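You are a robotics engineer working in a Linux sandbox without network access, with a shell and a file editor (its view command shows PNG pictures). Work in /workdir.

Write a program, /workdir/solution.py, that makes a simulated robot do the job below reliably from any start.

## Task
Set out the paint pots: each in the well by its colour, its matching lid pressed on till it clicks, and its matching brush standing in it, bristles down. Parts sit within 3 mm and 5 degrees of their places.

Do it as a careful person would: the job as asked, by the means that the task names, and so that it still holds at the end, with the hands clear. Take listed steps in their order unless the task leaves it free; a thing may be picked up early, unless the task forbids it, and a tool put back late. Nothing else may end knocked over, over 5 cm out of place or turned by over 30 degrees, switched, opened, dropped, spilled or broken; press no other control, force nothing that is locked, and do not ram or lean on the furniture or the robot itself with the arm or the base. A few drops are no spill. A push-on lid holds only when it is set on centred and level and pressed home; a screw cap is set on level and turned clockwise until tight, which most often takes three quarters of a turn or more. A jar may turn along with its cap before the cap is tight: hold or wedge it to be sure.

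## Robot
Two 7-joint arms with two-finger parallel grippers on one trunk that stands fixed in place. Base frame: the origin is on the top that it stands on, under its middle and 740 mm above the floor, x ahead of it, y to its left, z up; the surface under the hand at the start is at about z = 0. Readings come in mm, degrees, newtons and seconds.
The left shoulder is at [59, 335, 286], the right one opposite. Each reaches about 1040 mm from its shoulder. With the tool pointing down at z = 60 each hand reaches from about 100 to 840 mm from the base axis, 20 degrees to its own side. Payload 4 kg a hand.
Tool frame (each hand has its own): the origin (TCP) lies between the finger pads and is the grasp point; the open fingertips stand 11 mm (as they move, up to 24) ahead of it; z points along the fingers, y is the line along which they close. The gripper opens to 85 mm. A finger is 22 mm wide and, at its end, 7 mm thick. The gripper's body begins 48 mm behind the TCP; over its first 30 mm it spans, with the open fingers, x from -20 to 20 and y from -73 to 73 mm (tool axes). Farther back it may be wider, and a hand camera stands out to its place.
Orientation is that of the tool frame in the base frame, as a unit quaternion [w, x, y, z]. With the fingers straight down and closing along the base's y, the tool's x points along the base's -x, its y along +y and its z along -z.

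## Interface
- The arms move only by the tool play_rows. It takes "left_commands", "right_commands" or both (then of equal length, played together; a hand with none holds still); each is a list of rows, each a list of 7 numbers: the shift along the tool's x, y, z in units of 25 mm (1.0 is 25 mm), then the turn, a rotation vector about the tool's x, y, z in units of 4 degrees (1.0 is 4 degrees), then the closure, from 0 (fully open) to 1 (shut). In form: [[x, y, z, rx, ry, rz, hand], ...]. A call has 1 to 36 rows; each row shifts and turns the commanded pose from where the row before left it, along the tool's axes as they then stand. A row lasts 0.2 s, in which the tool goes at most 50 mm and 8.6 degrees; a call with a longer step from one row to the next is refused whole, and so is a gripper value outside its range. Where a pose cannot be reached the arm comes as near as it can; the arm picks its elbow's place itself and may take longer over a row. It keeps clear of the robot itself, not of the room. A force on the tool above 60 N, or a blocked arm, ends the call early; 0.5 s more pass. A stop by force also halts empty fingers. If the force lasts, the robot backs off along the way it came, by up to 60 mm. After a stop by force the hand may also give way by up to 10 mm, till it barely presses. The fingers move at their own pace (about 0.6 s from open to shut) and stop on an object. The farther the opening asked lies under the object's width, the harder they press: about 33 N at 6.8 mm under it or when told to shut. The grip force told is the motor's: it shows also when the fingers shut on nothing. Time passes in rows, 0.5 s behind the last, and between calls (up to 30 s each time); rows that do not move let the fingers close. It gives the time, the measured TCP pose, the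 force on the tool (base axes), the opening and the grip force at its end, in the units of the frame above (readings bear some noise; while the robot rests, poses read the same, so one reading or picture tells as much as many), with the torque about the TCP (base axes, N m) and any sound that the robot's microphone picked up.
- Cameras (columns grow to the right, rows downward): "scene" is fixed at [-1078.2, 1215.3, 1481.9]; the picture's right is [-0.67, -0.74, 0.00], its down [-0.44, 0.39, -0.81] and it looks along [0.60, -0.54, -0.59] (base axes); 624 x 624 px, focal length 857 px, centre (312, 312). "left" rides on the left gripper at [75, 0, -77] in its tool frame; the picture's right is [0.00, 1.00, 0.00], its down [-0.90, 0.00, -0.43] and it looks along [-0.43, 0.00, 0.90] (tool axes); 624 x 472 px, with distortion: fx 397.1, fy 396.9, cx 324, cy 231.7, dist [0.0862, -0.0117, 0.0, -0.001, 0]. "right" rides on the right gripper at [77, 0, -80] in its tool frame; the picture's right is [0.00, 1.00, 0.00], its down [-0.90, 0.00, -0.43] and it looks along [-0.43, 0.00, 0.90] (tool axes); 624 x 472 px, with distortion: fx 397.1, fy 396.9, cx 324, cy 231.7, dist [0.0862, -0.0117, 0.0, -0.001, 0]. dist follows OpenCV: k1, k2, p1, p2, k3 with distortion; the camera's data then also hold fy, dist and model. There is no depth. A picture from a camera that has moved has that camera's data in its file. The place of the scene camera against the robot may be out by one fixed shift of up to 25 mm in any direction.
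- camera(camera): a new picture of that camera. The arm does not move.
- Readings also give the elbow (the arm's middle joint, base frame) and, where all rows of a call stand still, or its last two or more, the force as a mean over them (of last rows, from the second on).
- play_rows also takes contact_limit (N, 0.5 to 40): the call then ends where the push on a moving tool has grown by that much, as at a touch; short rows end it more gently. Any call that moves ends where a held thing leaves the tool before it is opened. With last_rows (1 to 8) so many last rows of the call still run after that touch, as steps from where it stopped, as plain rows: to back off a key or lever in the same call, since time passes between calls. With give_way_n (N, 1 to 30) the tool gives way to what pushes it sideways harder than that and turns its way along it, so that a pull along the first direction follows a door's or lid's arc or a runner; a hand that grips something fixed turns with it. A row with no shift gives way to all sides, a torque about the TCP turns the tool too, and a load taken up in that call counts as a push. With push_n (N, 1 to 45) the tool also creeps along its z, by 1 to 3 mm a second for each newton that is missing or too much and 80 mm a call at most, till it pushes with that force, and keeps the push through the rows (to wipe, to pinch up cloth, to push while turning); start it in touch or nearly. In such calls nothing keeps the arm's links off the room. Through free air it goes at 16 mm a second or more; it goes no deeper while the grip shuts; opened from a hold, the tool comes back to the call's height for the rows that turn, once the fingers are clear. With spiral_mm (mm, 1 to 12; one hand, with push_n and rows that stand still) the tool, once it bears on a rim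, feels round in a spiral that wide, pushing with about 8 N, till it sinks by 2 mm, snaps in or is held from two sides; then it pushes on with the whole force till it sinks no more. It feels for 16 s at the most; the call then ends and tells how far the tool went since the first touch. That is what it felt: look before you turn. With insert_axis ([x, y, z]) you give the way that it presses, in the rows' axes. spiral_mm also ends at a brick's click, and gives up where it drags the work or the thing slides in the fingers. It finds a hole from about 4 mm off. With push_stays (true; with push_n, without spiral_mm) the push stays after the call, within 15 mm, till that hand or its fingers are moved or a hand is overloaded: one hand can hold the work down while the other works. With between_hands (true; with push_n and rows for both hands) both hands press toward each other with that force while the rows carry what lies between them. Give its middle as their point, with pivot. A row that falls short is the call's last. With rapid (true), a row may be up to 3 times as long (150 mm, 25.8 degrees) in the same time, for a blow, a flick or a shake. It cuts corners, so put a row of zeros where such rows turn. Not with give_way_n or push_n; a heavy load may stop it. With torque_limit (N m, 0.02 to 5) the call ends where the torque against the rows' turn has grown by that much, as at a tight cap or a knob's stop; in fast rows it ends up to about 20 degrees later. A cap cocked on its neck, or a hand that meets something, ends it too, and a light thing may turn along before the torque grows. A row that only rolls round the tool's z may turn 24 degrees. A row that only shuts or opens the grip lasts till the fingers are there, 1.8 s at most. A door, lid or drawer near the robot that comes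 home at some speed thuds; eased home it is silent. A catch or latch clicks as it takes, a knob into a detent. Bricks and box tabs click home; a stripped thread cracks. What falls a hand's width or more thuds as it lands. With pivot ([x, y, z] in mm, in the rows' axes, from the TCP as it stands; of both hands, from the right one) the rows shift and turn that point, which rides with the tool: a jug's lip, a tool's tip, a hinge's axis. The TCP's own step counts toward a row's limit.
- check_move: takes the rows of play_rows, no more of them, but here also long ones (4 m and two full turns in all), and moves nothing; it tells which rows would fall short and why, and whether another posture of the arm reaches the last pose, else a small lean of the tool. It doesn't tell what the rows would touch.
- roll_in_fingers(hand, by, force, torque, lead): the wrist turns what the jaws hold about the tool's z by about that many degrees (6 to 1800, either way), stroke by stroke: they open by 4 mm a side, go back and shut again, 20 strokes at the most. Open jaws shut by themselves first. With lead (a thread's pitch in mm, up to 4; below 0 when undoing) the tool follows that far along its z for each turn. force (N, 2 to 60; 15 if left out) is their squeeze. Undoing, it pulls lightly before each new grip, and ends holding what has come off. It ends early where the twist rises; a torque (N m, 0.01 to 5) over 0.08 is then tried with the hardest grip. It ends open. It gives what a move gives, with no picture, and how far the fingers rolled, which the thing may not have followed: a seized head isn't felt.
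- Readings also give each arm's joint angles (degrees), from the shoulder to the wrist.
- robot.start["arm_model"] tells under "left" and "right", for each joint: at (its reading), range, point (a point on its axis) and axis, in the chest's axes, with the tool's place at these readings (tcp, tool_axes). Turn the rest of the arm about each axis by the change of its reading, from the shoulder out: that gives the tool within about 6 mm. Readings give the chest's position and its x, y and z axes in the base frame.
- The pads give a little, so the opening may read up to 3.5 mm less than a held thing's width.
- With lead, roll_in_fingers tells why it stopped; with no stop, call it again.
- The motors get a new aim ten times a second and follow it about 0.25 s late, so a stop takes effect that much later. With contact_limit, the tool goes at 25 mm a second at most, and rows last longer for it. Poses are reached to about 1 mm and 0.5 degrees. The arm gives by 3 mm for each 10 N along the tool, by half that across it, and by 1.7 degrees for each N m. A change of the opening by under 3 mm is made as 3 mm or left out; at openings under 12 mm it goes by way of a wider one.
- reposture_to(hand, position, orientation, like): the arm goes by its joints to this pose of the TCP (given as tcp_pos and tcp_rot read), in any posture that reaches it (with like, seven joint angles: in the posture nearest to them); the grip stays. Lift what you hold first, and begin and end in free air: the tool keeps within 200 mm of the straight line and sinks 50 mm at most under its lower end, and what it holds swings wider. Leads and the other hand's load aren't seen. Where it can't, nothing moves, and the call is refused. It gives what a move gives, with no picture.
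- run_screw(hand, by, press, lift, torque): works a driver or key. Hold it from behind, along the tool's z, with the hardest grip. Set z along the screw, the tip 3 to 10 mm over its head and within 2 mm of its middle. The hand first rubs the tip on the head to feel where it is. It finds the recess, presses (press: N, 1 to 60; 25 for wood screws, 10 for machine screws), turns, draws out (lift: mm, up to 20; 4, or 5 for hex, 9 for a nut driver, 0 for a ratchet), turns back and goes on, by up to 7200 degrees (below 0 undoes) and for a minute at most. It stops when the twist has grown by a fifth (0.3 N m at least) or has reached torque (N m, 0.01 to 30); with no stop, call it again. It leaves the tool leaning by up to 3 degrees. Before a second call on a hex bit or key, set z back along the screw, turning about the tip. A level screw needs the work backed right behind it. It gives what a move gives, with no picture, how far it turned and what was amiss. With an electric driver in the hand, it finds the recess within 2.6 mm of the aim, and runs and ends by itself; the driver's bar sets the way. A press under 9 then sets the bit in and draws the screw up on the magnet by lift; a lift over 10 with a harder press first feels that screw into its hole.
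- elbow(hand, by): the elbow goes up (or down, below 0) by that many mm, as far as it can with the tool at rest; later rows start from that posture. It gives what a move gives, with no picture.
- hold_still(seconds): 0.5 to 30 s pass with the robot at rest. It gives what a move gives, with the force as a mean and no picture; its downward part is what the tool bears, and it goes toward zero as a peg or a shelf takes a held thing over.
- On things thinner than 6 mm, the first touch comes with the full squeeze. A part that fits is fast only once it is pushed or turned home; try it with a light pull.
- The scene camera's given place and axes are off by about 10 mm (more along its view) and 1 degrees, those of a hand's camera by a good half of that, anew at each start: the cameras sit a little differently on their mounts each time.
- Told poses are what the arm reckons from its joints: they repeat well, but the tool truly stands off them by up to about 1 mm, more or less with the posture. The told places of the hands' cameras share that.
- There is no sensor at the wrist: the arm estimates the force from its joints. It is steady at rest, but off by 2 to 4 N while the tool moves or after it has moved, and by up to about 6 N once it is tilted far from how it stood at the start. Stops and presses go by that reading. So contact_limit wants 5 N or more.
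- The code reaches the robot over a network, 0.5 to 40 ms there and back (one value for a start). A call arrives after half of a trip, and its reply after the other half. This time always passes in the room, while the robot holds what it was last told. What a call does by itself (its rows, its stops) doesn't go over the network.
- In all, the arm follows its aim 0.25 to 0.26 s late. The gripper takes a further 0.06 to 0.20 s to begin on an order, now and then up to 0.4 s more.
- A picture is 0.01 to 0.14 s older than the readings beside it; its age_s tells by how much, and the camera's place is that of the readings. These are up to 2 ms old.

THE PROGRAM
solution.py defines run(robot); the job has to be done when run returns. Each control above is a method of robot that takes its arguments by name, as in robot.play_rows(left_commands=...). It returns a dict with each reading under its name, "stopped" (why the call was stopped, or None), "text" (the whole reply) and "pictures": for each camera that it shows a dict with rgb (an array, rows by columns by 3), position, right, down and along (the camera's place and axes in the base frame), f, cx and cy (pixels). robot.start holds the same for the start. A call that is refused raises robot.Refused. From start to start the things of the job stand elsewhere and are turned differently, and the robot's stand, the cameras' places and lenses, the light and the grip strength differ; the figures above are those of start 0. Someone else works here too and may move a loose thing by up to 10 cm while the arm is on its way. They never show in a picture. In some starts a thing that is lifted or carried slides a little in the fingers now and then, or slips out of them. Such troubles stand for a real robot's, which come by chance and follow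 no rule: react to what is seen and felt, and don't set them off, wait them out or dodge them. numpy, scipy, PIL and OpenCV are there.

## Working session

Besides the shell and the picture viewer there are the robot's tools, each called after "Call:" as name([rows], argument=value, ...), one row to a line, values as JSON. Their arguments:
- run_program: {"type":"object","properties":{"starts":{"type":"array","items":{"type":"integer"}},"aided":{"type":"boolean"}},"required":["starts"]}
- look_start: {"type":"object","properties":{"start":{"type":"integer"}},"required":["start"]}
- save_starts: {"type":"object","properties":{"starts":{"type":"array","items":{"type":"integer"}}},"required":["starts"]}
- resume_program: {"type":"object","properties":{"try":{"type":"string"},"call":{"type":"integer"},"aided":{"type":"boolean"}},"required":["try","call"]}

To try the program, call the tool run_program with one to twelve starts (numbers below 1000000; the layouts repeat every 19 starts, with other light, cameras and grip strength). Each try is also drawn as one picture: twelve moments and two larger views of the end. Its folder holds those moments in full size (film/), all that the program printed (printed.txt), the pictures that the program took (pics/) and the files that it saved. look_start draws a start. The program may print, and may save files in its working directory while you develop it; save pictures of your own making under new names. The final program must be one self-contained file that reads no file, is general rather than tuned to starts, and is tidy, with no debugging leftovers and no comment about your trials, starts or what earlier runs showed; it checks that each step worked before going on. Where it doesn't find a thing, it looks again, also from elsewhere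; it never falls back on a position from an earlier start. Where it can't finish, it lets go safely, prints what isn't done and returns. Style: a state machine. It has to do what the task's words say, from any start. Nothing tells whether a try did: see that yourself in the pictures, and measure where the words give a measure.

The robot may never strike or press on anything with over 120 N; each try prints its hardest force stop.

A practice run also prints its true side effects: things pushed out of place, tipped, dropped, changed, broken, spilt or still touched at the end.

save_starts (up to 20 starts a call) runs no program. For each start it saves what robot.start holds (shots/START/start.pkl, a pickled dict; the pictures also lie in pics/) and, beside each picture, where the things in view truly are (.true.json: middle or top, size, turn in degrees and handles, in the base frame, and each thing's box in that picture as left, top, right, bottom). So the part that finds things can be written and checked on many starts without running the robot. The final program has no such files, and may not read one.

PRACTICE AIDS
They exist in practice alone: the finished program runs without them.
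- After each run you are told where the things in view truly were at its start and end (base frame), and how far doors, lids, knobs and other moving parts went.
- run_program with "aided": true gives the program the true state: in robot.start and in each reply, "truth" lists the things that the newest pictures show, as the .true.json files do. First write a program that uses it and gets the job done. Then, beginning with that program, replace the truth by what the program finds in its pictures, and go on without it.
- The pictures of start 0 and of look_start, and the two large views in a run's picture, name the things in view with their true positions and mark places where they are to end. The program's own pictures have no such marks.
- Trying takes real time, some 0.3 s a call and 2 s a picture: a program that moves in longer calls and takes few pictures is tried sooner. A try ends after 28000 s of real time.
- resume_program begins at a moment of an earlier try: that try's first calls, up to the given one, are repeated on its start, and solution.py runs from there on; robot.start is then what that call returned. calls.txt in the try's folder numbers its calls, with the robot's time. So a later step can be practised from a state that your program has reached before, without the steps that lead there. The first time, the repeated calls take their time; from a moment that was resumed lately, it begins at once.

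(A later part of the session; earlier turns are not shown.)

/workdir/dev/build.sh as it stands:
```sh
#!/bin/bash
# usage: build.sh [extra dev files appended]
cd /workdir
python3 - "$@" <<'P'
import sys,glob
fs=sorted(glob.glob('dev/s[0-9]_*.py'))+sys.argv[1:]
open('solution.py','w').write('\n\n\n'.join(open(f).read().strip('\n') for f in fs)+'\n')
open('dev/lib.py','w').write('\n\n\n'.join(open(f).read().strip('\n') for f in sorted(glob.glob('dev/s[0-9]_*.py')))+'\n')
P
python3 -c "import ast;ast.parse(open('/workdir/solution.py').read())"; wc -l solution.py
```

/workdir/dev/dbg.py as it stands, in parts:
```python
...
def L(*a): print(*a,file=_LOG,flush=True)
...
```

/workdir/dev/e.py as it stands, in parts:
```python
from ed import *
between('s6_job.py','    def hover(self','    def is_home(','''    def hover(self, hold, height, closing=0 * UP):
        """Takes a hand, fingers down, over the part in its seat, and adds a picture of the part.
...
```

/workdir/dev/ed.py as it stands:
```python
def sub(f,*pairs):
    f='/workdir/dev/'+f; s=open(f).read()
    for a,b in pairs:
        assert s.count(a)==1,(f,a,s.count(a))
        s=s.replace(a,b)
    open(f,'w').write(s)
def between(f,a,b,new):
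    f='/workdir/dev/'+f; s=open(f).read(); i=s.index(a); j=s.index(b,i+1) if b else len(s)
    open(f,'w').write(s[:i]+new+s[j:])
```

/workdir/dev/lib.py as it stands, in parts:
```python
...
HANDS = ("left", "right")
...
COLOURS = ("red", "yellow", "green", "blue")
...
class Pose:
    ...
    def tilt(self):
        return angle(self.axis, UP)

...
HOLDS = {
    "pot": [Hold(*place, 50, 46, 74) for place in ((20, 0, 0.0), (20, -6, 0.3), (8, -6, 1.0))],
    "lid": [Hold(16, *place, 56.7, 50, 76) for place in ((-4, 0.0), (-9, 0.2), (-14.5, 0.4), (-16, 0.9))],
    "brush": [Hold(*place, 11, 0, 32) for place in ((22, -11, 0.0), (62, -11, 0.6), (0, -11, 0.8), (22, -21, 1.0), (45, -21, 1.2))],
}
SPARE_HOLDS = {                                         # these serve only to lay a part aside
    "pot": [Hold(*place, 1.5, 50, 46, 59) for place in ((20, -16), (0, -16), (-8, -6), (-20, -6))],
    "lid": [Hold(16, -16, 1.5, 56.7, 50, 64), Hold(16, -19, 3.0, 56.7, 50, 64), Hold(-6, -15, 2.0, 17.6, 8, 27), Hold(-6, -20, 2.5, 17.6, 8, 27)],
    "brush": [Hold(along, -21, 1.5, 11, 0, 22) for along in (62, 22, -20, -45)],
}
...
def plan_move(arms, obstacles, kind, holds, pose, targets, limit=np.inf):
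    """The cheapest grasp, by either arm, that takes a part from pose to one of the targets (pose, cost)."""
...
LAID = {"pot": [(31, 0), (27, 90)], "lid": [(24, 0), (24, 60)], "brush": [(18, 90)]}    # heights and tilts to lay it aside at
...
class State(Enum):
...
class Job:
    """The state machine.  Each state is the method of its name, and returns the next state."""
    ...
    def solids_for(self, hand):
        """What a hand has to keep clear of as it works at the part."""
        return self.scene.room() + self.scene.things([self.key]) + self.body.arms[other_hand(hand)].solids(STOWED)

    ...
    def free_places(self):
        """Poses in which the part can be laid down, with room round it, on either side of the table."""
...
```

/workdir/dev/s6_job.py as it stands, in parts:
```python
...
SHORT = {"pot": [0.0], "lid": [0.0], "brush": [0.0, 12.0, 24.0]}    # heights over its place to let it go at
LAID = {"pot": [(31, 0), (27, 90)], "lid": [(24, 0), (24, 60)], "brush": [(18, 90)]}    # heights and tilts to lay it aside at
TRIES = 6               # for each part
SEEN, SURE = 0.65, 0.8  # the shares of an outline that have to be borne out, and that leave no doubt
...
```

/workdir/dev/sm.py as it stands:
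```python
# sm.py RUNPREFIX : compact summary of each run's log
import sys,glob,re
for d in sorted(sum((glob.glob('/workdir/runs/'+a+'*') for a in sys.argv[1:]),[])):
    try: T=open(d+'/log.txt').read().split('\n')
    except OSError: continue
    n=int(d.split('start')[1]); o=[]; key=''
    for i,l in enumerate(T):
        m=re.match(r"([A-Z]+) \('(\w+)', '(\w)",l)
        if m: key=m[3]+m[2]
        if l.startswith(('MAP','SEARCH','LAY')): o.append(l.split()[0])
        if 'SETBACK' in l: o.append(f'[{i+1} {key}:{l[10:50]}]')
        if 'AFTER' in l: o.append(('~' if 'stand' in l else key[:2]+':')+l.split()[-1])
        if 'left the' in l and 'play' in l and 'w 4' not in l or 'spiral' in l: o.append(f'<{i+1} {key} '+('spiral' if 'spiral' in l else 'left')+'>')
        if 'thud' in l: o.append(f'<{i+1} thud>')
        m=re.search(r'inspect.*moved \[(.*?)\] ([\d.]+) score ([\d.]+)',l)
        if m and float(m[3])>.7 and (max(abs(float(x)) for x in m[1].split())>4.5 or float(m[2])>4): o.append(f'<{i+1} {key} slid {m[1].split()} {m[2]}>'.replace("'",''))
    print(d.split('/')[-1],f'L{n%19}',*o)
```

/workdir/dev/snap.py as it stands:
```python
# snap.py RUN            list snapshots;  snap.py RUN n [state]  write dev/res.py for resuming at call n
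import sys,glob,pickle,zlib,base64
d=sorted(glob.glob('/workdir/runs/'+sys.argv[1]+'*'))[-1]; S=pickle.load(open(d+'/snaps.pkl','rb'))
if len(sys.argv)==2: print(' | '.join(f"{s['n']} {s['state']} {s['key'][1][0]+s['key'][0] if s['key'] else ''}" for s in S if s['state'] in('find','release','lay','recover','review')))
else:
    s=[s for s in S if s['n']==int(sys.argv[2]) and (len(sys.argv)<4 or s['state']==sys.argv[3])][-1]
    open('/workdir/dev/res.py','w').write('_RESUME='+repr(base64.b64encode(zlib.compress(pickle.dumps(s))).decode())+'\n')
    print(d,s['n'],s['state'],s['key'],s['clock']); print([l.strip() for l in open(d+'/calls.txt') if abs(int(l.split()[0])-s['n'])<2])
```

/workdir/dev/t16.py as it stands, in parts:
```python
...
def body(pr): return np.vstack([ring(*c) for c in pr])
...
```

```bash
cd /workdir/dev; python3 - <<'E'
from ed import *
sub('s6_job.py',('''LAID = {"pot": [(31, 0), (27, 90)], "lid": [(24, 0), (24, 60)], "brush": [(18, 90)]}    # heights and tilts to lay it aside at
''','''LAID = {                                                # heights and tilts to lay it aside at
    "pot": [(31, 0), (27, 90)],
    "lid": [(24, 0), (24, 60), (29, 76)],
    "brush": [(18, 90)],
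}
'''))
E
python3 snap.py 021_start306 | cut -c1-900; python3 sm.py 021_start306; python3 snap.py 021_start306 399 recover; ./build.sh dev/dbg.py dev/res.py
```

```text
87 find rpot | 104 recover rpot | 149 find rpot | 177 release rpot | 182 find ypot | 207 release ypot | 212 find gpot | 236 release gpot | 240 find bpot | 264 release bpot | 269 find rlid | 290 release rlid | 304 find ylid | 326 release ylid | 340 find glid | 364 release glid | 379 find blid | 399 recover blid | 443 find blid | 452 recover blid | 496 find blid | 505 recover blid | 549 find blid | 558 recover blid | 602 find blid | 611 recover blid | 655 find blid | 664 recover blid | 708 find rbrush | 739 release rbrush | 807 find ybrush | 825 recover ybrush | 870 find ybrush | 900 release ybrush | 933 find gbrush | 962 release gbrush | 972 review gbrush
021_start306 L2 MAP rp:rpot@0.2:[543,258,25]t90 [60 rpot:sabotage] MAP bl:blid@0.8:[432,-75,61]t180 [384 blid:sabotage] MAP [415 blid:it is not where it was seen] MAP [446 blid:it is not where it was seen] MAP [477 blid:it is not where it was seen] MAP [508 blid:it is not where it was seen] MAP [539 blid:it is not where it was seen] MAP rb:6,2t6 ~6,2t6 ~-2,0t0 <681 thud> yb:ybrush@0.9:[127,-74,6]t90 [684 ybrush:sabotage] MAP yb:-2,3t3 ~0,0t0 gb:1,0t0
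/workdir/runs/021_start306 399 recover ('lid', 'blue') 656.9
['398 655.8 s hold_still', '399 656.9 s play_rows', '400 659.7 s reposture_to']
2025 solution.py
```

Call:
resume_program(try="021_start306", call=399, aided=true)

```text
start 306: the program ran to its end; ended at 1187 s after 338 calls; force stops 0; side effects: none; picture: runs/022_start306/film.png
truly, at the start (base frame, mm): red paint pot middle [486.0, 256.0, 30.0], turned -48.0 degrees; red chubby brush middle [294.0, -406.0, 24.0], turned -60.0 degrees; yellow paint pot middle [395.0, 317.0, 30.0], turned 131.0 degrees; yellow chubby brush middle [220.0, -275.0, 24.0], turned -60.0 degrees; green paint pot middle [193.0, 411.0, 30.0], turned -43.0 degrees; green chubby brush middle [269.0, -362.0, 24.0], turned -60.0 degrees; blue paint pot middle [265.0, 251.0, 30.0], turned -147.0 degrees; blue chubby brush middle [246.0, -320.0, 24.0], turned -60.0 degrees; red funnel lid middle [432.0, 10.0, 29.0], turned -78.0 degrees; yellow funnel lid middle [476.0, -213.0, 20.0], turned 107.0 degrees; green funnel lid middle [477.0, 104.0, 20.0], turned -103.0 degrees; blue funnel lid middle [449.0, -68.0, 29.0], turned -78.0 degrees; lid block middle [441.0, -29.0, 19.0], turned -78.0 degrees; leaflet middle [653.0, -61.0, 133.0], turned -84.0 degrees; brush rest middle [258.0, -341.0, 13.0], turned -60.0 degrees
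truly, at the end (base frame, mm): red paint pot middle [310.0, 140.0, 38.0], turned -177.0 degrees; red chubby brush middle [309.0, 140.0, 98.0], turned -32.0 degrees; yellow paint pot middle [310.0, 60.0, 38.0], turned 81.0 degrees; yellow chubby brush middle [311.0, 60.0, 98.0], turned 152.0 degrees; green paint pot middle [310.0, -20.0, 38.0], turned -25.0 degrees; green chubby brush middle [310.0, -21.0, 98.0], turned 94.0 degrees; blue paint pot middle [310.0, -100.0, 38.0], turned -117.0 degrees; blue chubby brush middle [308.0, -100.0, 98.0], turned -152.0 degrees; red funnel lid middle [310.0, 140.0, 50.0], turned -67.0 degrees; yellow funnel lid middle [310.0, 60.0, 50.0], turned 164.0 degrees; green funnel lid middle [310.0, -20.0, 50.0], turned -112.0 degrees; blue funnel lid middle [310.0, -100.0, 50.0], turned 166.0 degrees
All four paint pots are set out.
```

```bash
cd /workdir/dev; python3 sm.py 022; grep -v '^  #' ../runs/022_start306/log.txt | cut -c1-200 | head -70
```

```text
022_start306 L2 MAP rb:-3,0t2 ~5,1t4 ~-1,0t0 yb:1,0t0 gb:0,-1t1 bb:-2,0t0
RESUME recover ('lid', 'blue') 656.9 652.7
RECOVER ('lid', 'blue') cpu 0
MAP ('lid', 'blue') cpu 0
[ -60.  792. -580.  620.] [440.  -28.9  12.5] [ 257.2 -340.9   29.6] [557.3 -70.5   5.7] {'blid': ([314.0, -192.0, 20.0], 60), 'rbrush': ([294.0, -405.0, 24.0], 90), 'ybrush': ([220.0, -274.0, 24.0], 
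CHOOSE  cpu 7
FIND ('lid', 'blue') cpu 7
   locate ('lid', 'blue') pics [446] at [ 314.9 -191.7   19.6] ax [  1.4 -49.7  28.5] moved [0.5 0.1 0.1] 0.4 score 0.95 ERR [-0.1  1.3 -0.4] tilt 60
   locate ('lid', 'blue') pics [449, 446] at [ 314.8 -191.4   20.3] ax [  1.4 -49.7  28.6] moved [-0.1  0.3  0.3] 0.1 score 0.95 ERR [-0.2  1.6  0.3] tilt 60
   plan right 16 -14.5 lean -15.0 cost 4.0 to [309.5 -99.4  50.5]
PICK ('lid', 'blue') cpu 8
   pick ('lid', 'blue') pics [446, 449, 455] at [ 314.9 -191.4   20.9] ax [  1.3 -49.6  28.6] moved [ 0.1 -0.   0.9] 0.1 score 0.95 ERR [-0.1  1.6  0.9] tilt 60
CARRY ('lid', 'blue') cpu 8
   register 470 [-0.3  0.1  0.5]
   inspect ('lid', 'blue') pics [470] at [309.  -98.2 117.6] ax [ 0.   0.3 57.3] moved [-0.   1.1  1.2] 0.3 score 0.78 ERR [-1.   1.8  0.6] tilt 0
INSERT ('lid', 'blue') cpu 9
   register 473 [-0.5  0.2  1.3]
   inspect ('lid', 'blue') pics [473] at [307.8 -98.6  66.6] ax [-0.1  0.1 57.3] moved [-1.2  0.2  1.9] 0.2 score 0.72 ERR [-1.2  1.4  1.6] tilt 0
   register 476 [-0.3  0.1  1.2]
   inspect ('lid', 'blue') pics [476] at [309.2 -99.1  65.1] ax [-0.1  0.1 57.3] moved [-0.   0.4 -0.2] 0.1 score 0.72 ERR [-0.8  1.9  2.1] tilt 0
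RELEASE ('lid', 'blue') cpu 9
PRESS ('lid', 'blue') cpu 9
   register 485 [-0.1  0.1  0.4]
   seated ('lid', 'blue') pics [485] at [309.9 -98.8  52.5] ax [ 0.1 -0.  57.3] moved [0.4 0.6 2. ] 0.1 score 0.85 ERR [-0.1  1.2  1.5] tilt 0
CHECK ('lid', 'blue') cpu 9
   register 493 [-0.3  0.   0.4]
   seated ('lid', 'blue') pics [493] at [309.8 -98.4  51.2] ax [ 0.1 -0.1 57.3] moved [0.3 0.9 0.7] 0.1 score 0.88 ERR [-0.2  1.6  1.2] tilt 0
CHOOSE  cpu 9
FIND ('brush', 'red') cpu 9
   locate ('brush', 'red') pics [497] at [ 294.2 -405.4   23.3] ax [-49.9 -28.2   0.5] moved [ 0.3 -0.5 -0.8] 0.9 score 0.91 ERR [ 0.2  0.6 -0.7] tilt 90
   locate ('brush', 'red') pics [497] at [ 253.2 -429.    23.6] ax [49.5 28.9  0.4] moved [-1.2 -0.7 -0.4] 0.5 score 0.60 ERR [-40.8 -23.   -0.4] tilt 90
   locate ('brush', 'red') pics [497] at [ 252.3 -425.5   33.1] ax [49.4 29.  -0.2] moved [-2.2 -4.8 -0.4] 6.4 score 0.58 ERR [-41.7 -19.5   9.1] tilt 90
   plan left 22 -21 lean -90.0 cost 4.1 to [309.8 140.6  98. ]
PICK ('brush', 'red') cpu 11
   pick ('brush', 'red') pics [497, 504] at [ 295.3 -406.2   21. ] ax [-50.4 -26.9   3.8] moved [ 1.1 -0.8 -3. ] 4.1 score 0.92 ERR [ 1.3 -0.2 -3. ] tilt 90
CARRY ('brush', 'red') cpu 11
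   register 517 [0. 0. 0.]
   register 519 [-0.9  0.1  0.1]
   inspect ('brush', 'red') pics [517, 519] at [312.6 144.8 174.8] ax [-1.6 -3.5 57.2] moved [ 2.4  4.2 -0.3] 4.0 score 0.75 ERR [ 0.6 -0.2 -2.2] tilt 4
INSERT ('brush', 'red') cpu 12
   register 522 [0. 0. 0.]
   register 524 [-0.9  0.1  0.1]
   inspect ('brush', 'red') pics [522, 524] at [309.8 140.9 166.1] ax [ 0.4 -0.2 57.3] moved [-0.2 -0.1  1.1] 0.4 score 0.77 ERR [ 0.8 -0.1 -0.9] tilt 0
RELEASE ('brush', 'red') cpu 12
   AFTER release -3,0t2
STAND ('brush', 'red') cpu 12
   register 537 [ 0.7  0.8 -0.3]
   seated ('brush', 'red') pics [537] at [306.7 139.   97.9] ax [-2.4  0.5 57.2] moved [-3.1 -1.6 -0.1] 2.5 score 0.87 ERR [-0.3 -1.  -0.1] tilt 2
   register 543 [-0.5 -0.3  0. ]
   seated ('brush', 'red') pics [543, 537] at [306.4 140.5  97.8] ax [-2.3 -0.5 57.2] moved [-3.4 -0.1 -0.2] 2.4 score 0.89 ERR [-0.6  0.5 -0.2] tilt 2
   register 549 [ 0.6  0.8 -0.5]
   seated ('brush', 'red') pics [543, 549, 537] at [306.5 140.5  97.7] ax [-2.4 -0.5 57.2] moved [-3.3 -0.2 -0.3] 2.5 score 0.91 ERR [-0.5  0.5 -0.3] tilt 2
   AFTER stand 5,1t4
   register 562 [ 0.5  0.6 -0.3]
   seated ('brush', 'red') pics [562] at [314.6 140.7  97.8] ax [ 4.3  1.7 57.1] moved [ 0.6  0.1 -0.1] 2.2 score 0.91 ERR [-0.4 -0.3 -0.2] tilt 4
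   register 568 [-0.2 -0.3  0.1]
   seated ('brush', 'red') pics [568, 562] at [314.4 142.2  97.6] ax [ 4.3  0.8 57.1] moved [ 0.4  1.6 -0.3] 1.5 score 0.90 ERR [-0.6  1.2 -0.4] tilt 4
   register 574 [ 0.4  0.7 -0.4]
   seated ('brush', 'red') pics [568, 562, 574] at [314.5 142.2  97.5] ax [ 4.3  0.8 57.1] moved [ 0.5  1.6 -0.4] 1.5 score 0.91 ERR [-0.5  1.2 -0.5] tilt 4
   AFTER stand -1,0t0
   register 587 [ 0.4  0.7 -0.4]
   seated ('brush', 'red') pics [587] at [309.3 139.3  97.9] ax [-0.1  0.9 57.3] moved [-0.5 -1.3 -0.1] 0.9 score 0.88 ERR [ 0.3 -0.7 -0.1] tilt 0
CHOOSE  cpu 14
FIND ('brush', 'yellow') cpu 14
   locate ('brush', 'yellow') pics [591] at [ 219.8 -273.9   23.7] ax [-49.8 -28.3   0.2] moved [ 0.1  0.2 -0.2] 0.4 score 0.90 ERR [-0.2  1.1 -0.3] tilt 90
   locate ('brush', 'yellow') pics [591] at [ 191.  -290.2   24. ] ax [49.7 28.6  0.7] moved [11.6  7.  -0. ] 0.7 score 0.64 ERR [-29.  -15.2  -0. ] tilt 90
   locate ('brush', 'yellow') pics [591] at [ 178.9 -294.    33. ] ax [49.6 28.7 -0.1] moved [-1.5 -4.3 -0.5] 6.1 score 0.59 ERR [-41.1 -19.    9. ] tilt 90
   plan left 22 -21 lean -90.0 cost 5.2 to [309.7  60.6  98. ]
PICK ('brush', 'yellow') cpu 15
   pick ('brush', 'yellow') pics [591, 598] at [ 220.  -274.2   23.6] ax [-50.  -28.    1.2] moved [ 0.2 -0.4 -0.4] 1.2 score 0.91 ERR [ 0.   0.8 -0.4] tilt 90
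CARRY ('brush', 'yellow') cpu 15
```

View /workdir/runs/022_start306/film.png

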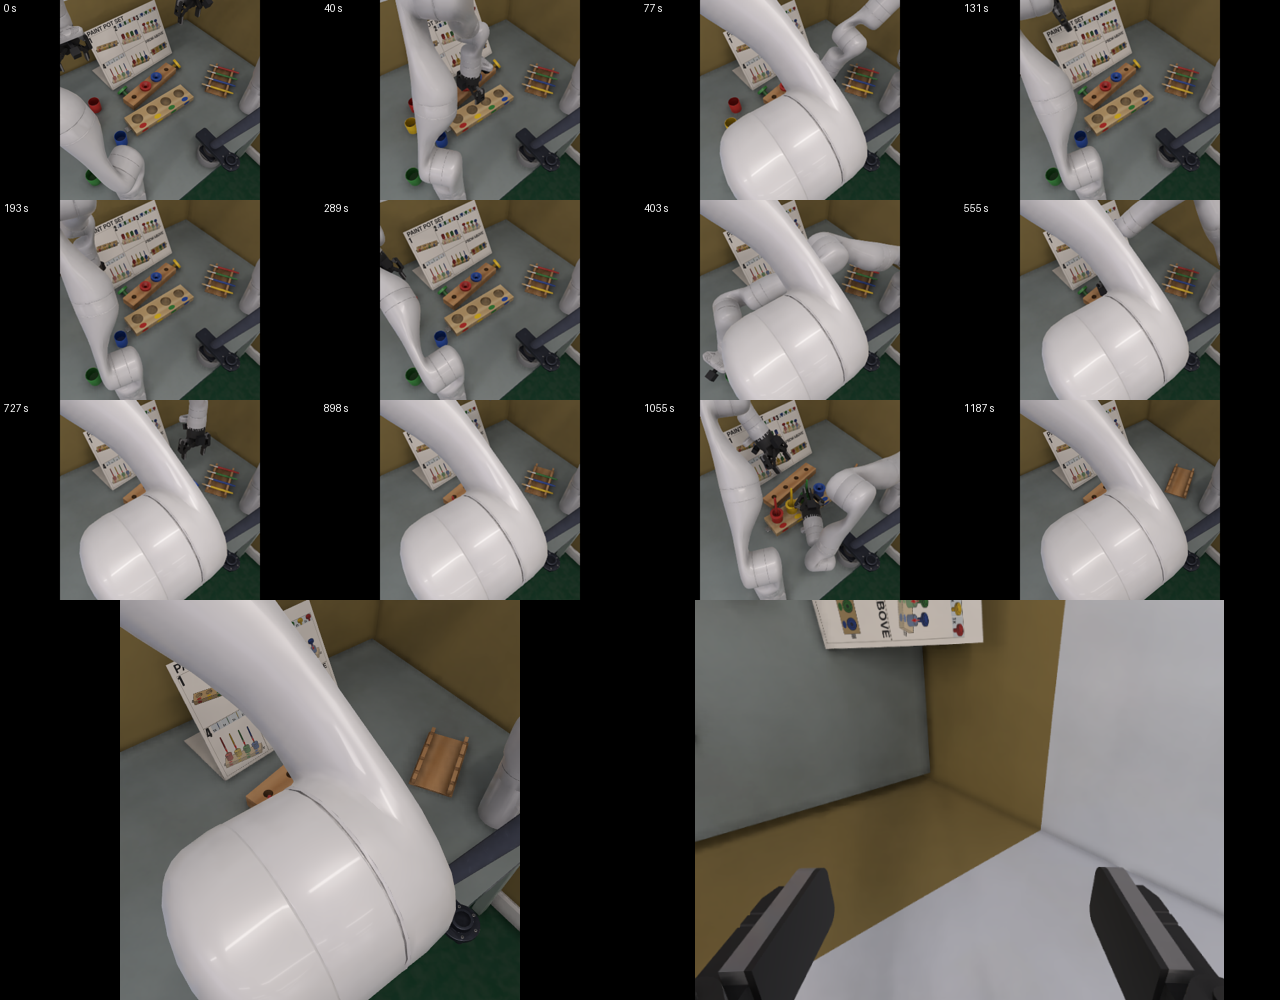

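```bash
cd /workdir/dev; cat > x3.py <<'E'
# dev only: lays the lying lids upside down on the table first
_todo3={'yellow','green'}
_ph=Job.plan_home
def _ph3(self,pose,limit=np.inf):
    if self.key[0]=='lid' and self.key[1] in _todo3 and limit==np.inf:
        old=LAID['lid']; LAID['lid']=[(30,140),(28,155),(31,128)]
        T=[(p,(180-p.tilt())/20) for p in self.free_places()]; LAID['lid']=old
        plan=plan_move(self.body.arms,{h:self.solids_for(h) for h in HANDS},'lid',HOLDS['lid']+SPARE_HOLDS['lid'],pose,T)
        _todo3.discard(self.key[1]); L('FLIP',plan and plan.target)
        if plan: return replace(plan,aside=True)
    return _ph(self,pose,limit)
Job.plan_home=_ph3
_ch=Job.choose
def _ch3(self):
    if all(('lid',c) in self.scene.done for c in COLOURS): return State.END
    return _ch(self)
Job.choose=_ch3
E
python3 snap.py 021_start306 304 find; ./build.sh dev/dbg.py dev/res.py dev/x3.py
```

```text
/workdir/runs/021_start306 304 find ('lid', 'yellow') 508.8
['303 508.8 s hold_still', '304 508.8 s camera', '305 511.4 s reposture_to']
2044 solution.py
```

Call:
resume_program(try="021_start306", call=304, aided=true)

```text
start 306: the program ran to its end; ended at 1953 s after 785 calls; force stops 0; side effects: none; picture: runs/023_start306/film.png
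truly, at the start (base frame, mm): red paint pot middle [486.0, 256.0, 30.0], turned -48.0 degrees; red chubby brush middle [294.0, -406.0, 24.0], turned -60.0 degrees; yellow paint pot middle [395.0, 317.0, 30.0], turned 131.0 degrees; yellow chubby brush middle [220.0, -275.0, 24.0], turned -60.0 degrees; green paint pot middle [193.0, 411.0, 30.0], turned -43.0 degrees; green chubby brush middle [269.0, -362.0, 24.0], turned -60.0 degrees; blue paint pot middle [265.0, 251.0, 30.0], turned -147.0 degrees; blue chubby brush middle [246.0, -320.0, 24.0], turned -60.0 degrees; red funnel lid middle [432.0, 10.0, 29.0], turned -78.0 degrees; yellow funnel lid middle [476.0, -213.0, 20.0], turned 107.0 degrees; green funnel lid middle [477.0, 104.0, 20.0], turned -103.0 degrees; blue funnel lid middle [449.0, -68.0, 29.0], turned -78.0 degrees; lid block middle [441.0, -29.0, 19.0], turned -78.0 degrees; leaflet middle [653.0, -61.0, 133.0], turned -84.0 degrees; brush rest middle [258.0, -341.0, 13.0], turned -60.0 degrees
truly, at the end (base frame, mm): red paint pot middle [310.0, 140.0, 38.0], turned -177.0 degrees; red chubby brush middle [310.0, 140.0, 98.0], turned -32.0 degrees; yellow paint pot middle [310.0, 60.0, 38.0], turned 81.0 degrees; yellow chubby brush middle [219.0, -273.0, 24.0], turned -61.0 degrees; green paint pot middle [310.0, -20.0, 38.0], turned -24.0 degrees; green chubby brush middle [310.0, -20.0, 98.0], turned 95.0 degrees; blue paint pot middle [310.0, -100.0, 38.0], turned -117.0 degrees; blue chubby brush middle [309.0, -100.0, 98.0], turned -144.0 degrees; red funnel lid middle [310.0, 140.0, 50.0], turned -67.0 degrees; yellow funnel lid middle [502.0, -409.0, 23.0], turned 148.0 degrees; green funnel lid middle [310.0, -20.0, 50.0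], turned -53.0 degrees; blue funnel lid middle [310.0, -100.0, 50.0], turned -88.0 degrees
find yellow lid: it is not where it was seen
find yellow lid: it is not where it was seen
pick yellow lid: it is not where it was seen
find yellow lid: it is not where it was seen
find yellow lid: it is not where it was seen
find yellow lid: it is not where it was seen
Not done: yellow lid, yellow brush
```

```bash
cd /workdir/dev; python3 sm.py 023; grep -v '^  #' ../runs/023_start306/log.txt | grep -v register | cut -c1-170 | head -130
```

```text
023_start306 L2 LAY [62 ylid:it is not where it was seen] MAP [112 ylid:it is not where it was seen] MAP [163 ylid:it is not where it was seen] MAP LAY LAY [398 ylid:it is not where it was seen] MAP [449 ylid:it is not where it was seen] MAP [500 ylid:it is not where it was seen] MAP rb:-2,-2t1 ~1,1t2 ~-1,-3t2 ~4,0t3 ~0,0t0 gb:2,4t3 ~0,0t0 bb:-1,0t1
RESUME find ('lid', 'yellow') 508.8 505.2
FIND ('lid', 'yellow') cpu 0
   locate ('lid', 'yellow') pics [308] at [ 476.  -212.    20.3] ax [ -7.4 -49.1  28.7] moved [-0.2  0.6  0.8] 0.3 score 0.89 ERR [-0.   1.   0.3] tilt 60
FLIP Pose(centre=array([ 520., -420.,   31.]), axis=array([-0.7,  0.4, -0.6]))
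   plan left 16 -14.5 lean -75.0 cost 8.7 to [ 520. -420.   31.]
PICK ('lid', 'yellow') cpu 17
   pick ('lid', 'yellow') pics [308, 314] at [ 475.9 -212.4   20.8] ax [ -7.7 -48.8  29. ] moved [-0.  -0.4  0.8] 0.5 score 0.80 ERR [-0.1  0.6  0.8] tilt 60
LAY ('lid', 'yellow') cpu 17
   inspect ('lid', 'yellow') pics [322] at [ 519.2 -420.2  129. ] ax [-39.7  22.9 -34.4] moved [-0.9 -0.  -0.5] 1.1 score 0.88 ERR [-1.8 -0.2  0. ] tilt 128
CHOOSE  cpu 17
FIND ('lid', 'yellow') cpu 17
   locate ('lid', 'yellow') pics [333] at [ 501.8 -407.8   24.5] ax [  0.2  -0.7 -57.3] moved [-0.4  1.   2. ] 0.7 score 0.90 ERR [-0.2  1.2  1.5] tilt 180
   locate ('lid', 'yellow') pics [336, 333] at [ 500.4 -408.6   23.9] ax [  2.5  -0.2 -57.2] moved [-1.4 -0.8  1.4] 2.5 score 0.73 ERR [-1.6  0.4  0.9] tilt 180
   locate ('lid', 'yellow') pics [339, 336, 333] at [ 502.5 -406.1   23.2] ax [  1.6  -5.6 -57. ] moved [2.1 2.5 0.7] 5.9 score 0.62 ERR [0.5 2.9 0.2] tilt 180
   locate ('lid', 'yellow') pics [339, 336, 333] at [ 499.3 -404.2   23.3] ax [ 10.  -15.5 -54.3] moved [-1.1  4.4  0.8] 18.8 score 0.66 ERR [-2.7  4.8  0.3] tilt 180
   locate ('lid', 'yellow') pics [339, 336, 333] at [ 496.8 -408.2   22.6] ax [ 19.4  -0.8 -53.9] moved [ 0.6 -0.  -8.1] 8.9 score 0.64 ERR [-5.2  0.8 -0.4] tilt 180
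   locate ('lid', 'yellow') pics [336, 339, 333] at [ 504.7 -404.3   21.1] ax [ -5.9 -14.2 -55.2] moved [-1.4 -0.4 -9.6] 13.6 score 0.67 ERR [ 2.7  4.7 -1.9] tilt 180
   locate ('lid', 'yellow') pics [339, 336, 333] at [ 498.3 -403.9   22.3] ax [ 15.5 -15.3 -53. ] moved [ 0.5 -2.1 -8.4] 2.7 score 0.66 ERR [-3.7  5.1 -0.7] tilt 180
   locate ('lid', 'yellow') pics [336, 339, 333] at [ 503.1 -402.9   21.4] ax [ -2.4 -19.6 -53.8] moved [ 2.  -2.2 -9.2] 0.3 score 0.67 ERR [ 1.1  6.1 -1.6] tilt 180
   locate ('lid', 'yellow') pics [339, 333, 336] at [ 495.7 -407.    22.2] ax [ 23.2  -5.9 -52.1] moved [  2.9  -3.9 -11.2] 5.4 score 0.57 ERR [-6.3  2.  -0.8] tilt 180
   locate ('lid', 'yellow') pics [339, 336, 333] at [ 505.1 -404.5   21. ] ax [ -7.6 -13.7 -55.1] moved [ 1.3 11.5 -9.7] 29.2 score 0.69 ERR [ 3.1  4.5 -2. ] tilt 180
   locate ('lid', 'yellow') pics [339, 336, 333] at [ 497.6 -410.8   21.4] ax [ 15.8   5.1 -54.8] moved [-0.5  6.4 -9.3] 16.8 score 0.65 ERR [-4.4 -1.8 -1.6] tilt 180
   locate ('lid', 'yellow') pics [333, 339, 336] at [ 494.5 -403.9   22.1] ax [ 25.8 -15.2 -48.8] moved [  2.5  -6.2 -13.1] 9.0 score 0.54 ERR [-7.5  5.1 -0.9] tilt 180
   locate ('lid', 'yellow') pics [336, 333, 339] at [ 502.9 -402.5   21.5] ax [ -1.8 -21.6 -53. ] moved [ -0.4  -8.5 -13.6] 18.9 score 0.64 ERR [ 0.9  6.5 -1.5] tilt 180
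   locate ('lid', 'yellow') pics [333, 336, 339] at [ 501.6 -402.2   22.2] ax [  2.6 -22.4 -52.7] moved [  2.5  -8.4 -12.9] 16.8 score 0.60 ERR [-0.4  6.8 -0.8] tilt 180
   locate ('lid', 'yellow') pics [333, 339, 336] at [ 496.7 -402.9   22.2] ax [ 20.  -18.3 -50.5] moved [  1.6  -7.8 -13. ] 15.3 score 0.59 ERR [-5.3  6.1 -0.8] tilt 180
   locate ('lid', 'yellow') pics [339, 336, 333] at [ 497.7 -417.    21.5] ax [ 14.   25.1 -49.6] moved [ -1.8   7.7 -13.6] 22.2 score 0.51 ERR [-4.3 -8.  -1.5] tilt 180
   locate ('lid', 'yellow') pics [336, 333, 339] at [ 504.3 -403.    21.6] ax [ -6.8 -19.  -53.6] moved [ -1.7  -6.5 -13.5] 22.2 score 0.66 ERR [ 2.3  6.  -1.4] tilt 180
   locate ('lid', 'yellow') pics [339, 336, 333] at [ 494.9 -410.6   21. ] ax [ 25.1   5.3 -51.2] moved [  5.6   8.1 -14.2] 14.9 score 0.60 ERR [-7.1 -1.6 -2. ] tilt 180
   locate ('lid', 'yellow') pics [339, 336, 333] at [ 497.1 -411.8   20.9] ax [ 18.7   9.4 -53.3] moved [  1.8  12.2 -14.3] 28.6 score 0.62 ERR [-4.9 -2.8 -2.1] tilt 180
   locate ('lid', 'yellow') pics [339, 336, 333] at [ 495.5 -411.7   21.1] ax [ 22.7   8.6 -51.9] moved [  3.6  10.3 -14. ] 20.6 score 0.62 ERR [-6.5 -2.7 -1.9] tilt 180
   locate ('lid', 'yellow') pics [339, 333, 336] at [ 494.3 -408.2   22.3] ax [ 26.8  -2.3 -50.6] moved [  5.4   6.8 -12.9] 12.3 score 0.56 ERR [-7.7  0.8 -0.7] tilt 180
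   locate ('lid', 'yellow') pics [336, 339, 333] at [ 504.4 -403.9   21.1] ax [ -5.7 -15.9 -54.8] moved [-10.4   6.9 -12.3] 32.1 score 0.68 ERR [ 2.4  5.1 -1.9] tilt 180
   locate ('lid', 'yellow') pics [339, 336, 333] at [ 503.3 -408.9   22.5] ax [ -4.1  -0.6 -57.1] moved [  0.7  14.  -12.6] 38.6 score 0.54 ERR [ 1.3  0.1 -0.5] tilt 180
   locate ('lid', 'yellow') pics [336, 333, 339] at [ 504.2 -403.8   22.7] ax [ -8.9 -17.6 -53.8] moved [ -2.7  -4.1 -12.4] 27.0 score 0.62 ERR [ 2.2  5.2 -0.3] tilt 180
   locate ('lid', 'yellow') pics [342, 336, 339, 333] at [ 503.6 -406.7   20.3] ax [ -2.8  -7.1 -56.8] moved [-1.5 -2.2 -0.7] 8.4 score 0.65 ERR [ 1.6  2.3 -2.7] tilt 180
  SETBACK it is not where it was seen
RECOVER ('lid', 'yellow') cpu 25
MAP ('lid', 'yellow') cpu 25
[ -56.  792. -580.  620.] [439.8 -29.   12.5] [ 257.3 -340.9   29.7] [557.  -71.2   5.7] {'blid': ([449.0, -67.0, 30.0], 0), 'rbrush': ([294.0, -405.0, 24.0], 89), 'gbrus
CHOOSE  cpu 36
FIND ('lid', 'yellow') cpu 36
   locate ('lid', 'yellow') pics [391] at [ 503.6 -408.7   20.6] ax [ -4.1  -2.2 -57.1] moved [ 1.1  0.3 -0.2] 4.8 score 0.82 ERR [ 1.6  0.3 -2.4] tilt 180
   locate ('lid', 'yellow') pics [394, 391] at [ 502.8 -406.5   20. ] ax [ -1.1  -8.5 -56.7] moved [-0.9  2.2 -0.6] 7.0 score 0.60 ERR [ 0.8  2.5 -3. ] tilt 180
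   locate ('lid', 'yellow') pics [397, 394, 391] at [ 503.1 -407.8   20.1] ax [ -2.5  -4.4 -57.1] moved [-0.5  0.9 -0.5] 2.7 score 0.67 ERR [ 1.1  1.2 -2.9] tilt 180
   locate ('lid', 'yellow') pics [397, 394, 391] at [ 503.2 -408.    19.9] ax [ -2.5  -3.8 -57.1] moved [-0.5  0.7 -0.8] 2.2 score 0.64 ERR [ 1.2  1.  -3.1] tilt 180
   locate ('lid', 'yellow') pics [391, 394, 397] at [ 506.4 -404.7   21.5] ax [-12.6 -11.7 -54.6] moved [-2.4  0.2 -9.2] 13.7 score 0.64 ERR [ 4.4  4.3 -1.5] tilt 180
   locate ('lid', 'yellow') pics [391, 397, 394] at [ 496.5 -403.9   20.6] ax [ 19.  -16.9 -51.3] moved [ -2.4  -2.2 -10.1] 6.7 score 0.63 ERR [-5.5  5.1 -2.4] tilt 180
   locate ('lid', 'yellow') pics [397, 394, 391] at [ 499.2 -409.5   20.5] ax [ 10.2   0.8 -56.4] moved [ -1.2   6.1 -10.2] 24.4 score 0.65 ERR [-2.8 -0.5 -2.5] tilt 180
   locate ('lid', 'yellow') pics [391, 394, 397] at [ 505.8 -404.    21.6] ax [-11.5 -13.8 -54.4] moved [ 0.  -4.2 -9.1] 3.7 score 0.65 ERR [ 3.8  5.  -1.4] tilt 180
   locate ('lid', 'yellow') pics [397, 394, 391] at [ 496.6 -406.5   20.1] ax [ 18.8  -9.  -53.4] moved [  3.4   5.5 -10.6] 13.1 score 0.66 ERR [-5.4  2.5 -2.9] tilt 180
   locate ('lid', 'yellow') pics [397, 394, 391] at [ 497.6 -408.7   20.6] ax [ 14.5  -1.9 -55.4] moved [  2.    6.1 -10.1] 19.6 score 0.64 ERR [-4.4  0.3 -2.4] tilt 180
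   locate ('lid', 'yellow') pics [391, 397, 394] at [ 497.2 -403.2   20.9] ax [ 16.6 -18.7 -51.5] moved [ -6.1  -7.6 -12.5] 17.0 score 0.64 ERR [-4.8  5.8 -2.1] tilt 180
   locate ('lid', 'yellow') pics [397, 391, 394] at [ 495.1 -405.2   20.7] ax [ 22.8 -12.9 -51. ] moved [  9.1   4.5 -14.5] 15.9 score 0.67 ERR [-6.9  3.8 -2.3] tilt 180
   locate ('lid', 'yellow') pics [391, 397, 394] at [ 496.9 -403.1   20.8] ax [ 17.6 -19.1 -51.1] moved [ -2.3 -10.1 -14.3] 14.8 score 0.63 ERR [-5.1  5.9 -2.2] tilt 180
   locate ('lid', 'yellow') pics [391, 394, 397] at [ 504.3 -400.1   21.8] ax [ -5.7 -26.6 -50.4] moved [ -4.8  -6.9 -13.3] 15.3 score 0.54 ERR [ 2.3  8.9 -1.2] tilt 180
   locate ('lid', 'yellow') pics [397, 394, 391] at [ 495.2 -406.    20.6] ax [ 22.8 -10.3 -51.5] moved [  9.    8.  -14.6] 23.7 score 0.66 ERR [-6.8  3.  -2.4] tilt 180
   locate ('lid', 'yellow') pics [391, 394, 397] at [ 506.3 -403.5   22.7] ax [-14.  -13.3 -54. ] moved [ -7.   -4.2 -12.5] 25.1 score 0.65 ERR [ 4.3  5.5 -0.3] tilt 180
   locate ('lid', 'yellow') pics [397, 391, 394] at [ 496.  -403.9   20.7] ax [ 20.8 -17.  -50.6] moved [  7.8   3.  -14.5] 12.2 score 0.65 ERR [-6.   5.1 -2.3] tilt 180
   locate ('lid', 'yellow') pics [397, 391, 394] at [ 496.3 -403.7   20.5] ax [ 19.8 -17.6 -50.8] moved [  2.1   1.9 -12.9] 14.7 score 0.64 ERR [-5.7  5.3 -2.5] tilt 180
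   locate ('lid', 'yellow') pics [397, 394, 391] at [ 500.1 -416.3   21.6] ax [  5.5  22.  -52.6] moved [  4.    4.5 -13.5] 19.6 score 0.65 ERR [-1.9 -7.3 -1.4] tilt 180
   locate ('lid', 'yellow') pics [391, 397, 394] at [ 496.2 -403.5   20.6] ax [ 20.3 -17.8 -50.5] moved [ -1.4  -7.6 -14.6] 12.2 score 0.62 ERR [-5.8  5.5 -2.4] tilt 180
   locate ('lid', 'yellow') pics [397, 391, 401, 394] at [ 496.3 -406.1   20.2] ax [ 21.1 -11.  -52.1] moved [ 1.2 -0.9 -0.5] 2.8 score 0.65 ERR [-5.7  2.9 -2.8] tilt 180
  SETBACK it is not where it was seen
RECOVER ('lid', 'yellow') cpu 43
MAP ('lid', 'yellow') cpu 43
[ -56.  792. -580.  620.] [440.  -28.9  12.5] [ 257.5 -341.1   29.6] [557.3 -70.6   5.6] {'blid': ([449.0, -67.0, 30.0], 0), 'rbrush': ([294.0, -405.0, 24.0], 89), 'ybrus
CHOOSE  cpu 54
FIND ('lid', 'yellow') cpu 54
   locate ('lid', 'yellow') pics [448] at [ 503.4 -408.9   21.1] ax [ -3.5  -0.8 -57.2] moved [0.3 1.  0.5] 4.2 score 0.83 ERR [ 1.4  0.1 -1.9] tilt 180
   locate ('lid', 'yellow') pics [451, 448] at [ 502.4 -406.5   20.4] ax [ -0.9  -8.6 -56.7] moved [-1.   2.4 -0.7] 8.2 score 0.59 ERR [ 0.4  2.5 -2.6] tilt 180
   locate ('lid', 'yellow') pics [454, 451, 448] at [ 502.8 -405.1   20.3] ax [ -0.9 -12.2 -56. ] moved [-0.6  3.8 -0.7] 11.7 score 0.65 ERR [ 0.8  3.9 -2.7] tilt 180
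   locate ('lid', 'yellow') pics [454, 451, 448] at [ 503.1 -407.9   19.9] ax [ -2.2  -4.5 -57.1] moved [-0.3  1.  -1.1] 3.9 score 0.64 ERR [ 1.1  1.1 -3.1] tilt 180
   locate ('lid', 'yellow') pics [448, 451, 454] at [ 505.9 -404.4   21.6] ax [-11.5 -13.  -54.6] moved [-2.9  0.6 -9.1] 15.3 score 0.64 ERR [ 3.9  4.6 -1.4] tilt 180
   locate ('lid', 'yellow') pics [448, 454, 451] at [ 497.2 -404.2   20.3] ax [ 17.1 -16.1 -52.3] moved [ -1.8  -2.4 -10.4] 5.0 score 0.66 ERR [-4.8  4.8 -2.7] tilt 180
   locate ('lid', 'yellow') pics [448, 451, 454] at [ 499.9 -403.6   20.6] ax [  8.9 -17.1 -53.9] moved [ -6.   -3.7 -10. ] 18.8 score 0.64 ERR [-2.1  5.4 -2.4] tilt 180
   locate ('lid', 'yellow') pics [454, 451, 448] at [ 499.  -409.4   20.5] ax [ 10.6  -0.  -56.3] moved [ -1.4   6.3 -10.2] 25.4 score 0.66 ERR [-3.  -0.4 -2.5] tilt 180
   locate ('lid', 'yellow') pics [454, 451, 448] at [ 496.7 -406.6   20.4] ax [ 18.7  -8.9 -53.4] moved [  3.4   5.5 -10.3] 13.1 score 0.68 ERR [-5.3  2.4 -2.6] tilt 180
   locate ('lid', 'yellow') pics [454, 451, 448] at [ 499.  -409.4   20.5] ax [ 10.6  -0.  -56.3] moved [  3.3   5.5 -10.1] 17.2 score 0.61 ERR [-3.  -0.4 -2.5] tilt 180
   locate ('lid', 'yellow') pics [448, 454, 451] at [ 497.3 -402.9   21. ] ax [ 16.4 -19.7 -51.2] moved [ -6.   -7.2 -12.4] 16.2 score 0.63 ERR [-4.7  6.1 -2. ] tilt 180
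   locate ('lid', 'yellow') pics [448, 454, 451] at [ 497.5 -402.7   21.1] ax [ 16.1 -20.2 -51.2] moved [ -1.8  -9.5 -14.1] 14.0 score 0.66 ERR [-4.5  6.3 -1.9] tilt 180
   locate ('lid', 'yellow') pics [454, 448, 451] at [ 495.5 -405.1   20.6] ax [ 21.9 -13.3 -51.2] moved [  9.4   4.7 -14.6] 16.9 score 0.62 ERR [-6.5  3.9 -2.4] tilt 180
   locate ('lid', 'yellow') pics [454, 451, 448] at [ 495.3 -406.3   20.4] ax [ 22.6  -9.8 -51.8] moved [  9.    7.7 -14.7] 23.6 score 0.65 ERR [-6.7  2.7 -2.6] tilt 180
   locate ('lid', 'yellow') pics [448, 454, 451] at [ 496.3 -403.5   20.7] ax [ 20.3 -18.  -50.5] moved [ -1.5  -7.4 -14.5] 12.1 score 0.63 ERR [-5.7  5.5 -2.3] tilt 180
   locate ('lid', 'yellow') pics [454, 448, 451] at [ 495.8 -404.1   20.5] ax [ 21.3 -16.7 -50.5] moved [  7.6   2.8 -14.7] 11.9 score 0.64 ERR [-6.2  4.9 -2.5] tilt 180
   locate ('lid', 'yellow') pics [454, 448, 451] at [ 496.  -404.    20.6] ax [ 20.5 -17.  -50.7] moved [  1.8   1.8 -12.9] 15.6 score 0.65 ERR [-6.   5.  -2.4] tilt 180
   locate ('lid', 'yellow') pics [454, 451, 448] at [ 500.1 -416.2   21.9] ax [  4.7  21.7 -52.8] moved [  3.9   4.7 -13.3] 19.5 score 0.64 ERR [-1.9 -7.2 -1.1] tilt 180
   locate ('lid', 'yellow') pics [454, 458, 448, 451] at [ 496.7 -406.5   20.4] ax [ 19.5  -9.6 -53. ] moved [0.  0.1 0.1] 1.1 score 0.67 ERR [-5.3  2.5 -2.6] tilt 180
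   plan right -6 -15 lean 120.0 cost 14.7 to [460. 320.  29.]
PICK ('lid', 'yellow') cpu 112
   pick ('lid', 'yellow') pics [448, 451, 454, 458, 462] at [ 495.6 -405.7   19.2] ax [ 24.5 -12.  -50.4] moved [-1.2  0.7 -1.3] 6.2 score 0.56 ERR [-6.4  3.3 -3.8] tilt 
  SETBACK it is not where it was seen
RECOVER ('lid', 'yellow') cpu 112
MAP ('lid', 'yellow') cpu 112
[ -56.  792. -580.  620.] [440.  -29.   12.5] [ 257.4 -341.1   29.6] [557.4 -70.5   5.6] {'glid': ([477.0, 105.0, 20.0], 59), 'blid': ([449.0, -67.0, 30.0], 0), 'rbrush':
CHOOSE  cpu 122
FIND ('lid', 'green') cpu 122
   locate ('lid', 'green') pics [512] at [477.4 104.3  18.8] ax [48.2 11.1 28.9] moved [ 0.5 -0.4 -0.9] 0.7 score 0.86 ERR [ 0.4  0.3 -1.2] tilt 60
FLIP Pose(centre=array([480., 300.,  31.]), axis=array([-0. , -0.8, -0.6]))
   plan right 16 -14.5 lean -75.0 cost 8.8 to [480. 300.  31.]
PICK ('lid', 'green') cpu 136
   pick ('lid', 'green') pics [512, 518] at [477.8 104.7  18.9] ax [47.8 11.7 29.3] moved [ 0.5  0.4 -1.1] 1.0 score 0.84 ERR [ 0.8  0.7 -1.1] tilt 60
LAY ('lid', 'green') cpu 136
   inspect ('lid', 'green') pics [526] at [480.2 301.2 129.3] ax [  0.5 -45.7 -34.6] moved [-0.3  0.9  0.5] 1.0 score 0.93 ERR [0.2 1.2 1.3] tilt 128
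CHOOSE  cpu 137
FIND ('lid', 'green') cpu 137
   locate ('lid', 'green') pics [537] at [483.4 261.9  19.9] ax [ -2.5  -1.  -57.2] moved [ 0.9 -0.3 -2.6] 2.6 score 0.80
   locate ('lid', 'green') pics [540, 537] at [483.2 261.6  18.6] ax [ -1.1   1.5 -57.3] moved [-0.2 -0.3 -3.9] 1.8 score 0.72
   locate ('lid', 'green') pics [543, 540, 537] at [484.4 261.8  18. ] ax [ -4.    0.4 -57.2] moved [ 1.2  0.3 -0.6] 3.1 score 0.75
   locate ('lid', 'green') pics [543, 540, 537] at [484.4 261.7  17.8] ax [ -4.    0.7 -57.2] moved [ 1.2  0.2 -0.8] 3.0 score 0.75
   locate ('lid', 'green') pics [543, 540, 537] at [480.6 267.5  17.5] ax [  8.8 -17.7 -53.8] moved [  3.4   1.8 -13.2] 1.3 score 0.72
   locate ('lid', 'green') pics [543, 540, 537] at [484.4 261.4  18. ] ax [ -4.3   2.1 -57.1] moved [  1.9   5.3 -12.7] 16.2 score 0.76
   locate ('lid', 'green') pics [543, 540, 537] at [484.8 262.2  18.1] ax [ -5.4  -0.9 -57. ] moved [ -2.5  -6.3 -12.6] 14.7 score 0.74
   locate ('lid', 'green') pics [543, 540, 537] at [476.7 262.6  18. ] ax [ 21.5  -1.9 -53.1] moved [ -0.2  -3.8 -12.6] 2.8 score 0.67
   locate ('lid', 'green') pics [543, 537, 540] at [481.7 260.   17.7] ax [  4.5   7.3 -56.7] moved [  5.8   2.8 -13. ] 11.6 score 0.75
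   locate ('lid', 'green') pics [543, 540, 537] at [484.5 263.2  17.7] ax [ -4.7  -4.  -57. ] moved [  0.9  -8.5 -13. ] 15.1 score 0.75
   locate ('lid', 'green') pics [543, 540, 537] at [480.2 260.3  17.9] ax [  9.2   5.6 -56.3] moved [  2.4   7.9 -15.5] 24.8 score 0.68
   locate ('lid', 'green') pics [543, 537, 540] at [475.8 257.5  17.9] ax [ 23.6  15.5 -49.9] moved [  3.3   6.5 -17.2] 18.3 score 0.58
   locate ('lid', 'green') pics [543, 537, 540] at [473.3 264.7  17.9] ax [ 30.9  -8.9 -47.5] moved [  5.7   2.9 -17.3] 6.4 score 0.61
   locate ('lid', 'green') pics [543, 537, 540] at [474.6 263.4  18.2] ax [ 27.5  -5.  -50. ] moved [  6.7   5.9 -16.9] 16.6 score 0.65
   locate ('lid', 'green') pics [543, 537, 540] at [474.9 266.2  17.7] ax [ 26.8 -12.5 -49.1] moved [  1.5  -9.2 -17.5] 11.0 score 0.67
   locate ('lid', 'green') pics [543, 537, 540] at [475.1 262.7  18.3] ax [ 25.9  -2.8 -51.1] moved [  5.6   8.8 -16.8] 25.9 score 0.67
   locate ('lid', 'green') pics [543, 540, 537] at [482.4 271.4  16.1] ax [  1.8 -32.7 -47. ] moved [ -2.1  -7.6 -19. ] 13.7 score 0.68
   locate ('lid', 'green') pics [543, 540, 537] at [477.7 268.   18.5] ax [ 17.9 -18.6 -51.1] moved [  1.1 -10.  -16.7] 15.2 score 0.66
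   locate ('lid', 'green') pics [543, 540, 537] at [479.6 268.2  18.1] ax [ 11.9 -19.9 -52.4] moved [ -0.9 -11.  -17.1] 20.5 score 0.73
   locate ('lid', 'green') pics [543, 540, 537] at [482.5 268.5  19.4] ax [ -1.1 -20.2 -53.6] moved [ -5.2  -8.4 -15.8] 26.7 score 0.64
   locate ('lid', 'green') pics [540, 543, 537] at [485.2 261.8  18. ] ax [ -6.7   0.6 -56.9] moved [-11.1   2.7 -15.4] 23.3 score 0.74
   locate ('lid', 'green') pics [543, 540, 537] at [482.3 260.9  21.4] ax [ -2.    6.  -56.9] moved [  3.1   9.2 -13.8] 33.7 score 0.61
   locate ('lid', 'green') pics [540, 543, 537] at [484.9 261.4  17.9] ax [ -5.6   2.2 -57. ] moved [ -9.5   6.1 -15.5] 24.7 score 0.73
   locate ('lid', 'green') pics [540, 543, 537] at [489.7 266.5  18.3] ax [-20.2 -15.2 -51.4] moved [-10.    2.  -16.8] 15.4 score 0.68
```

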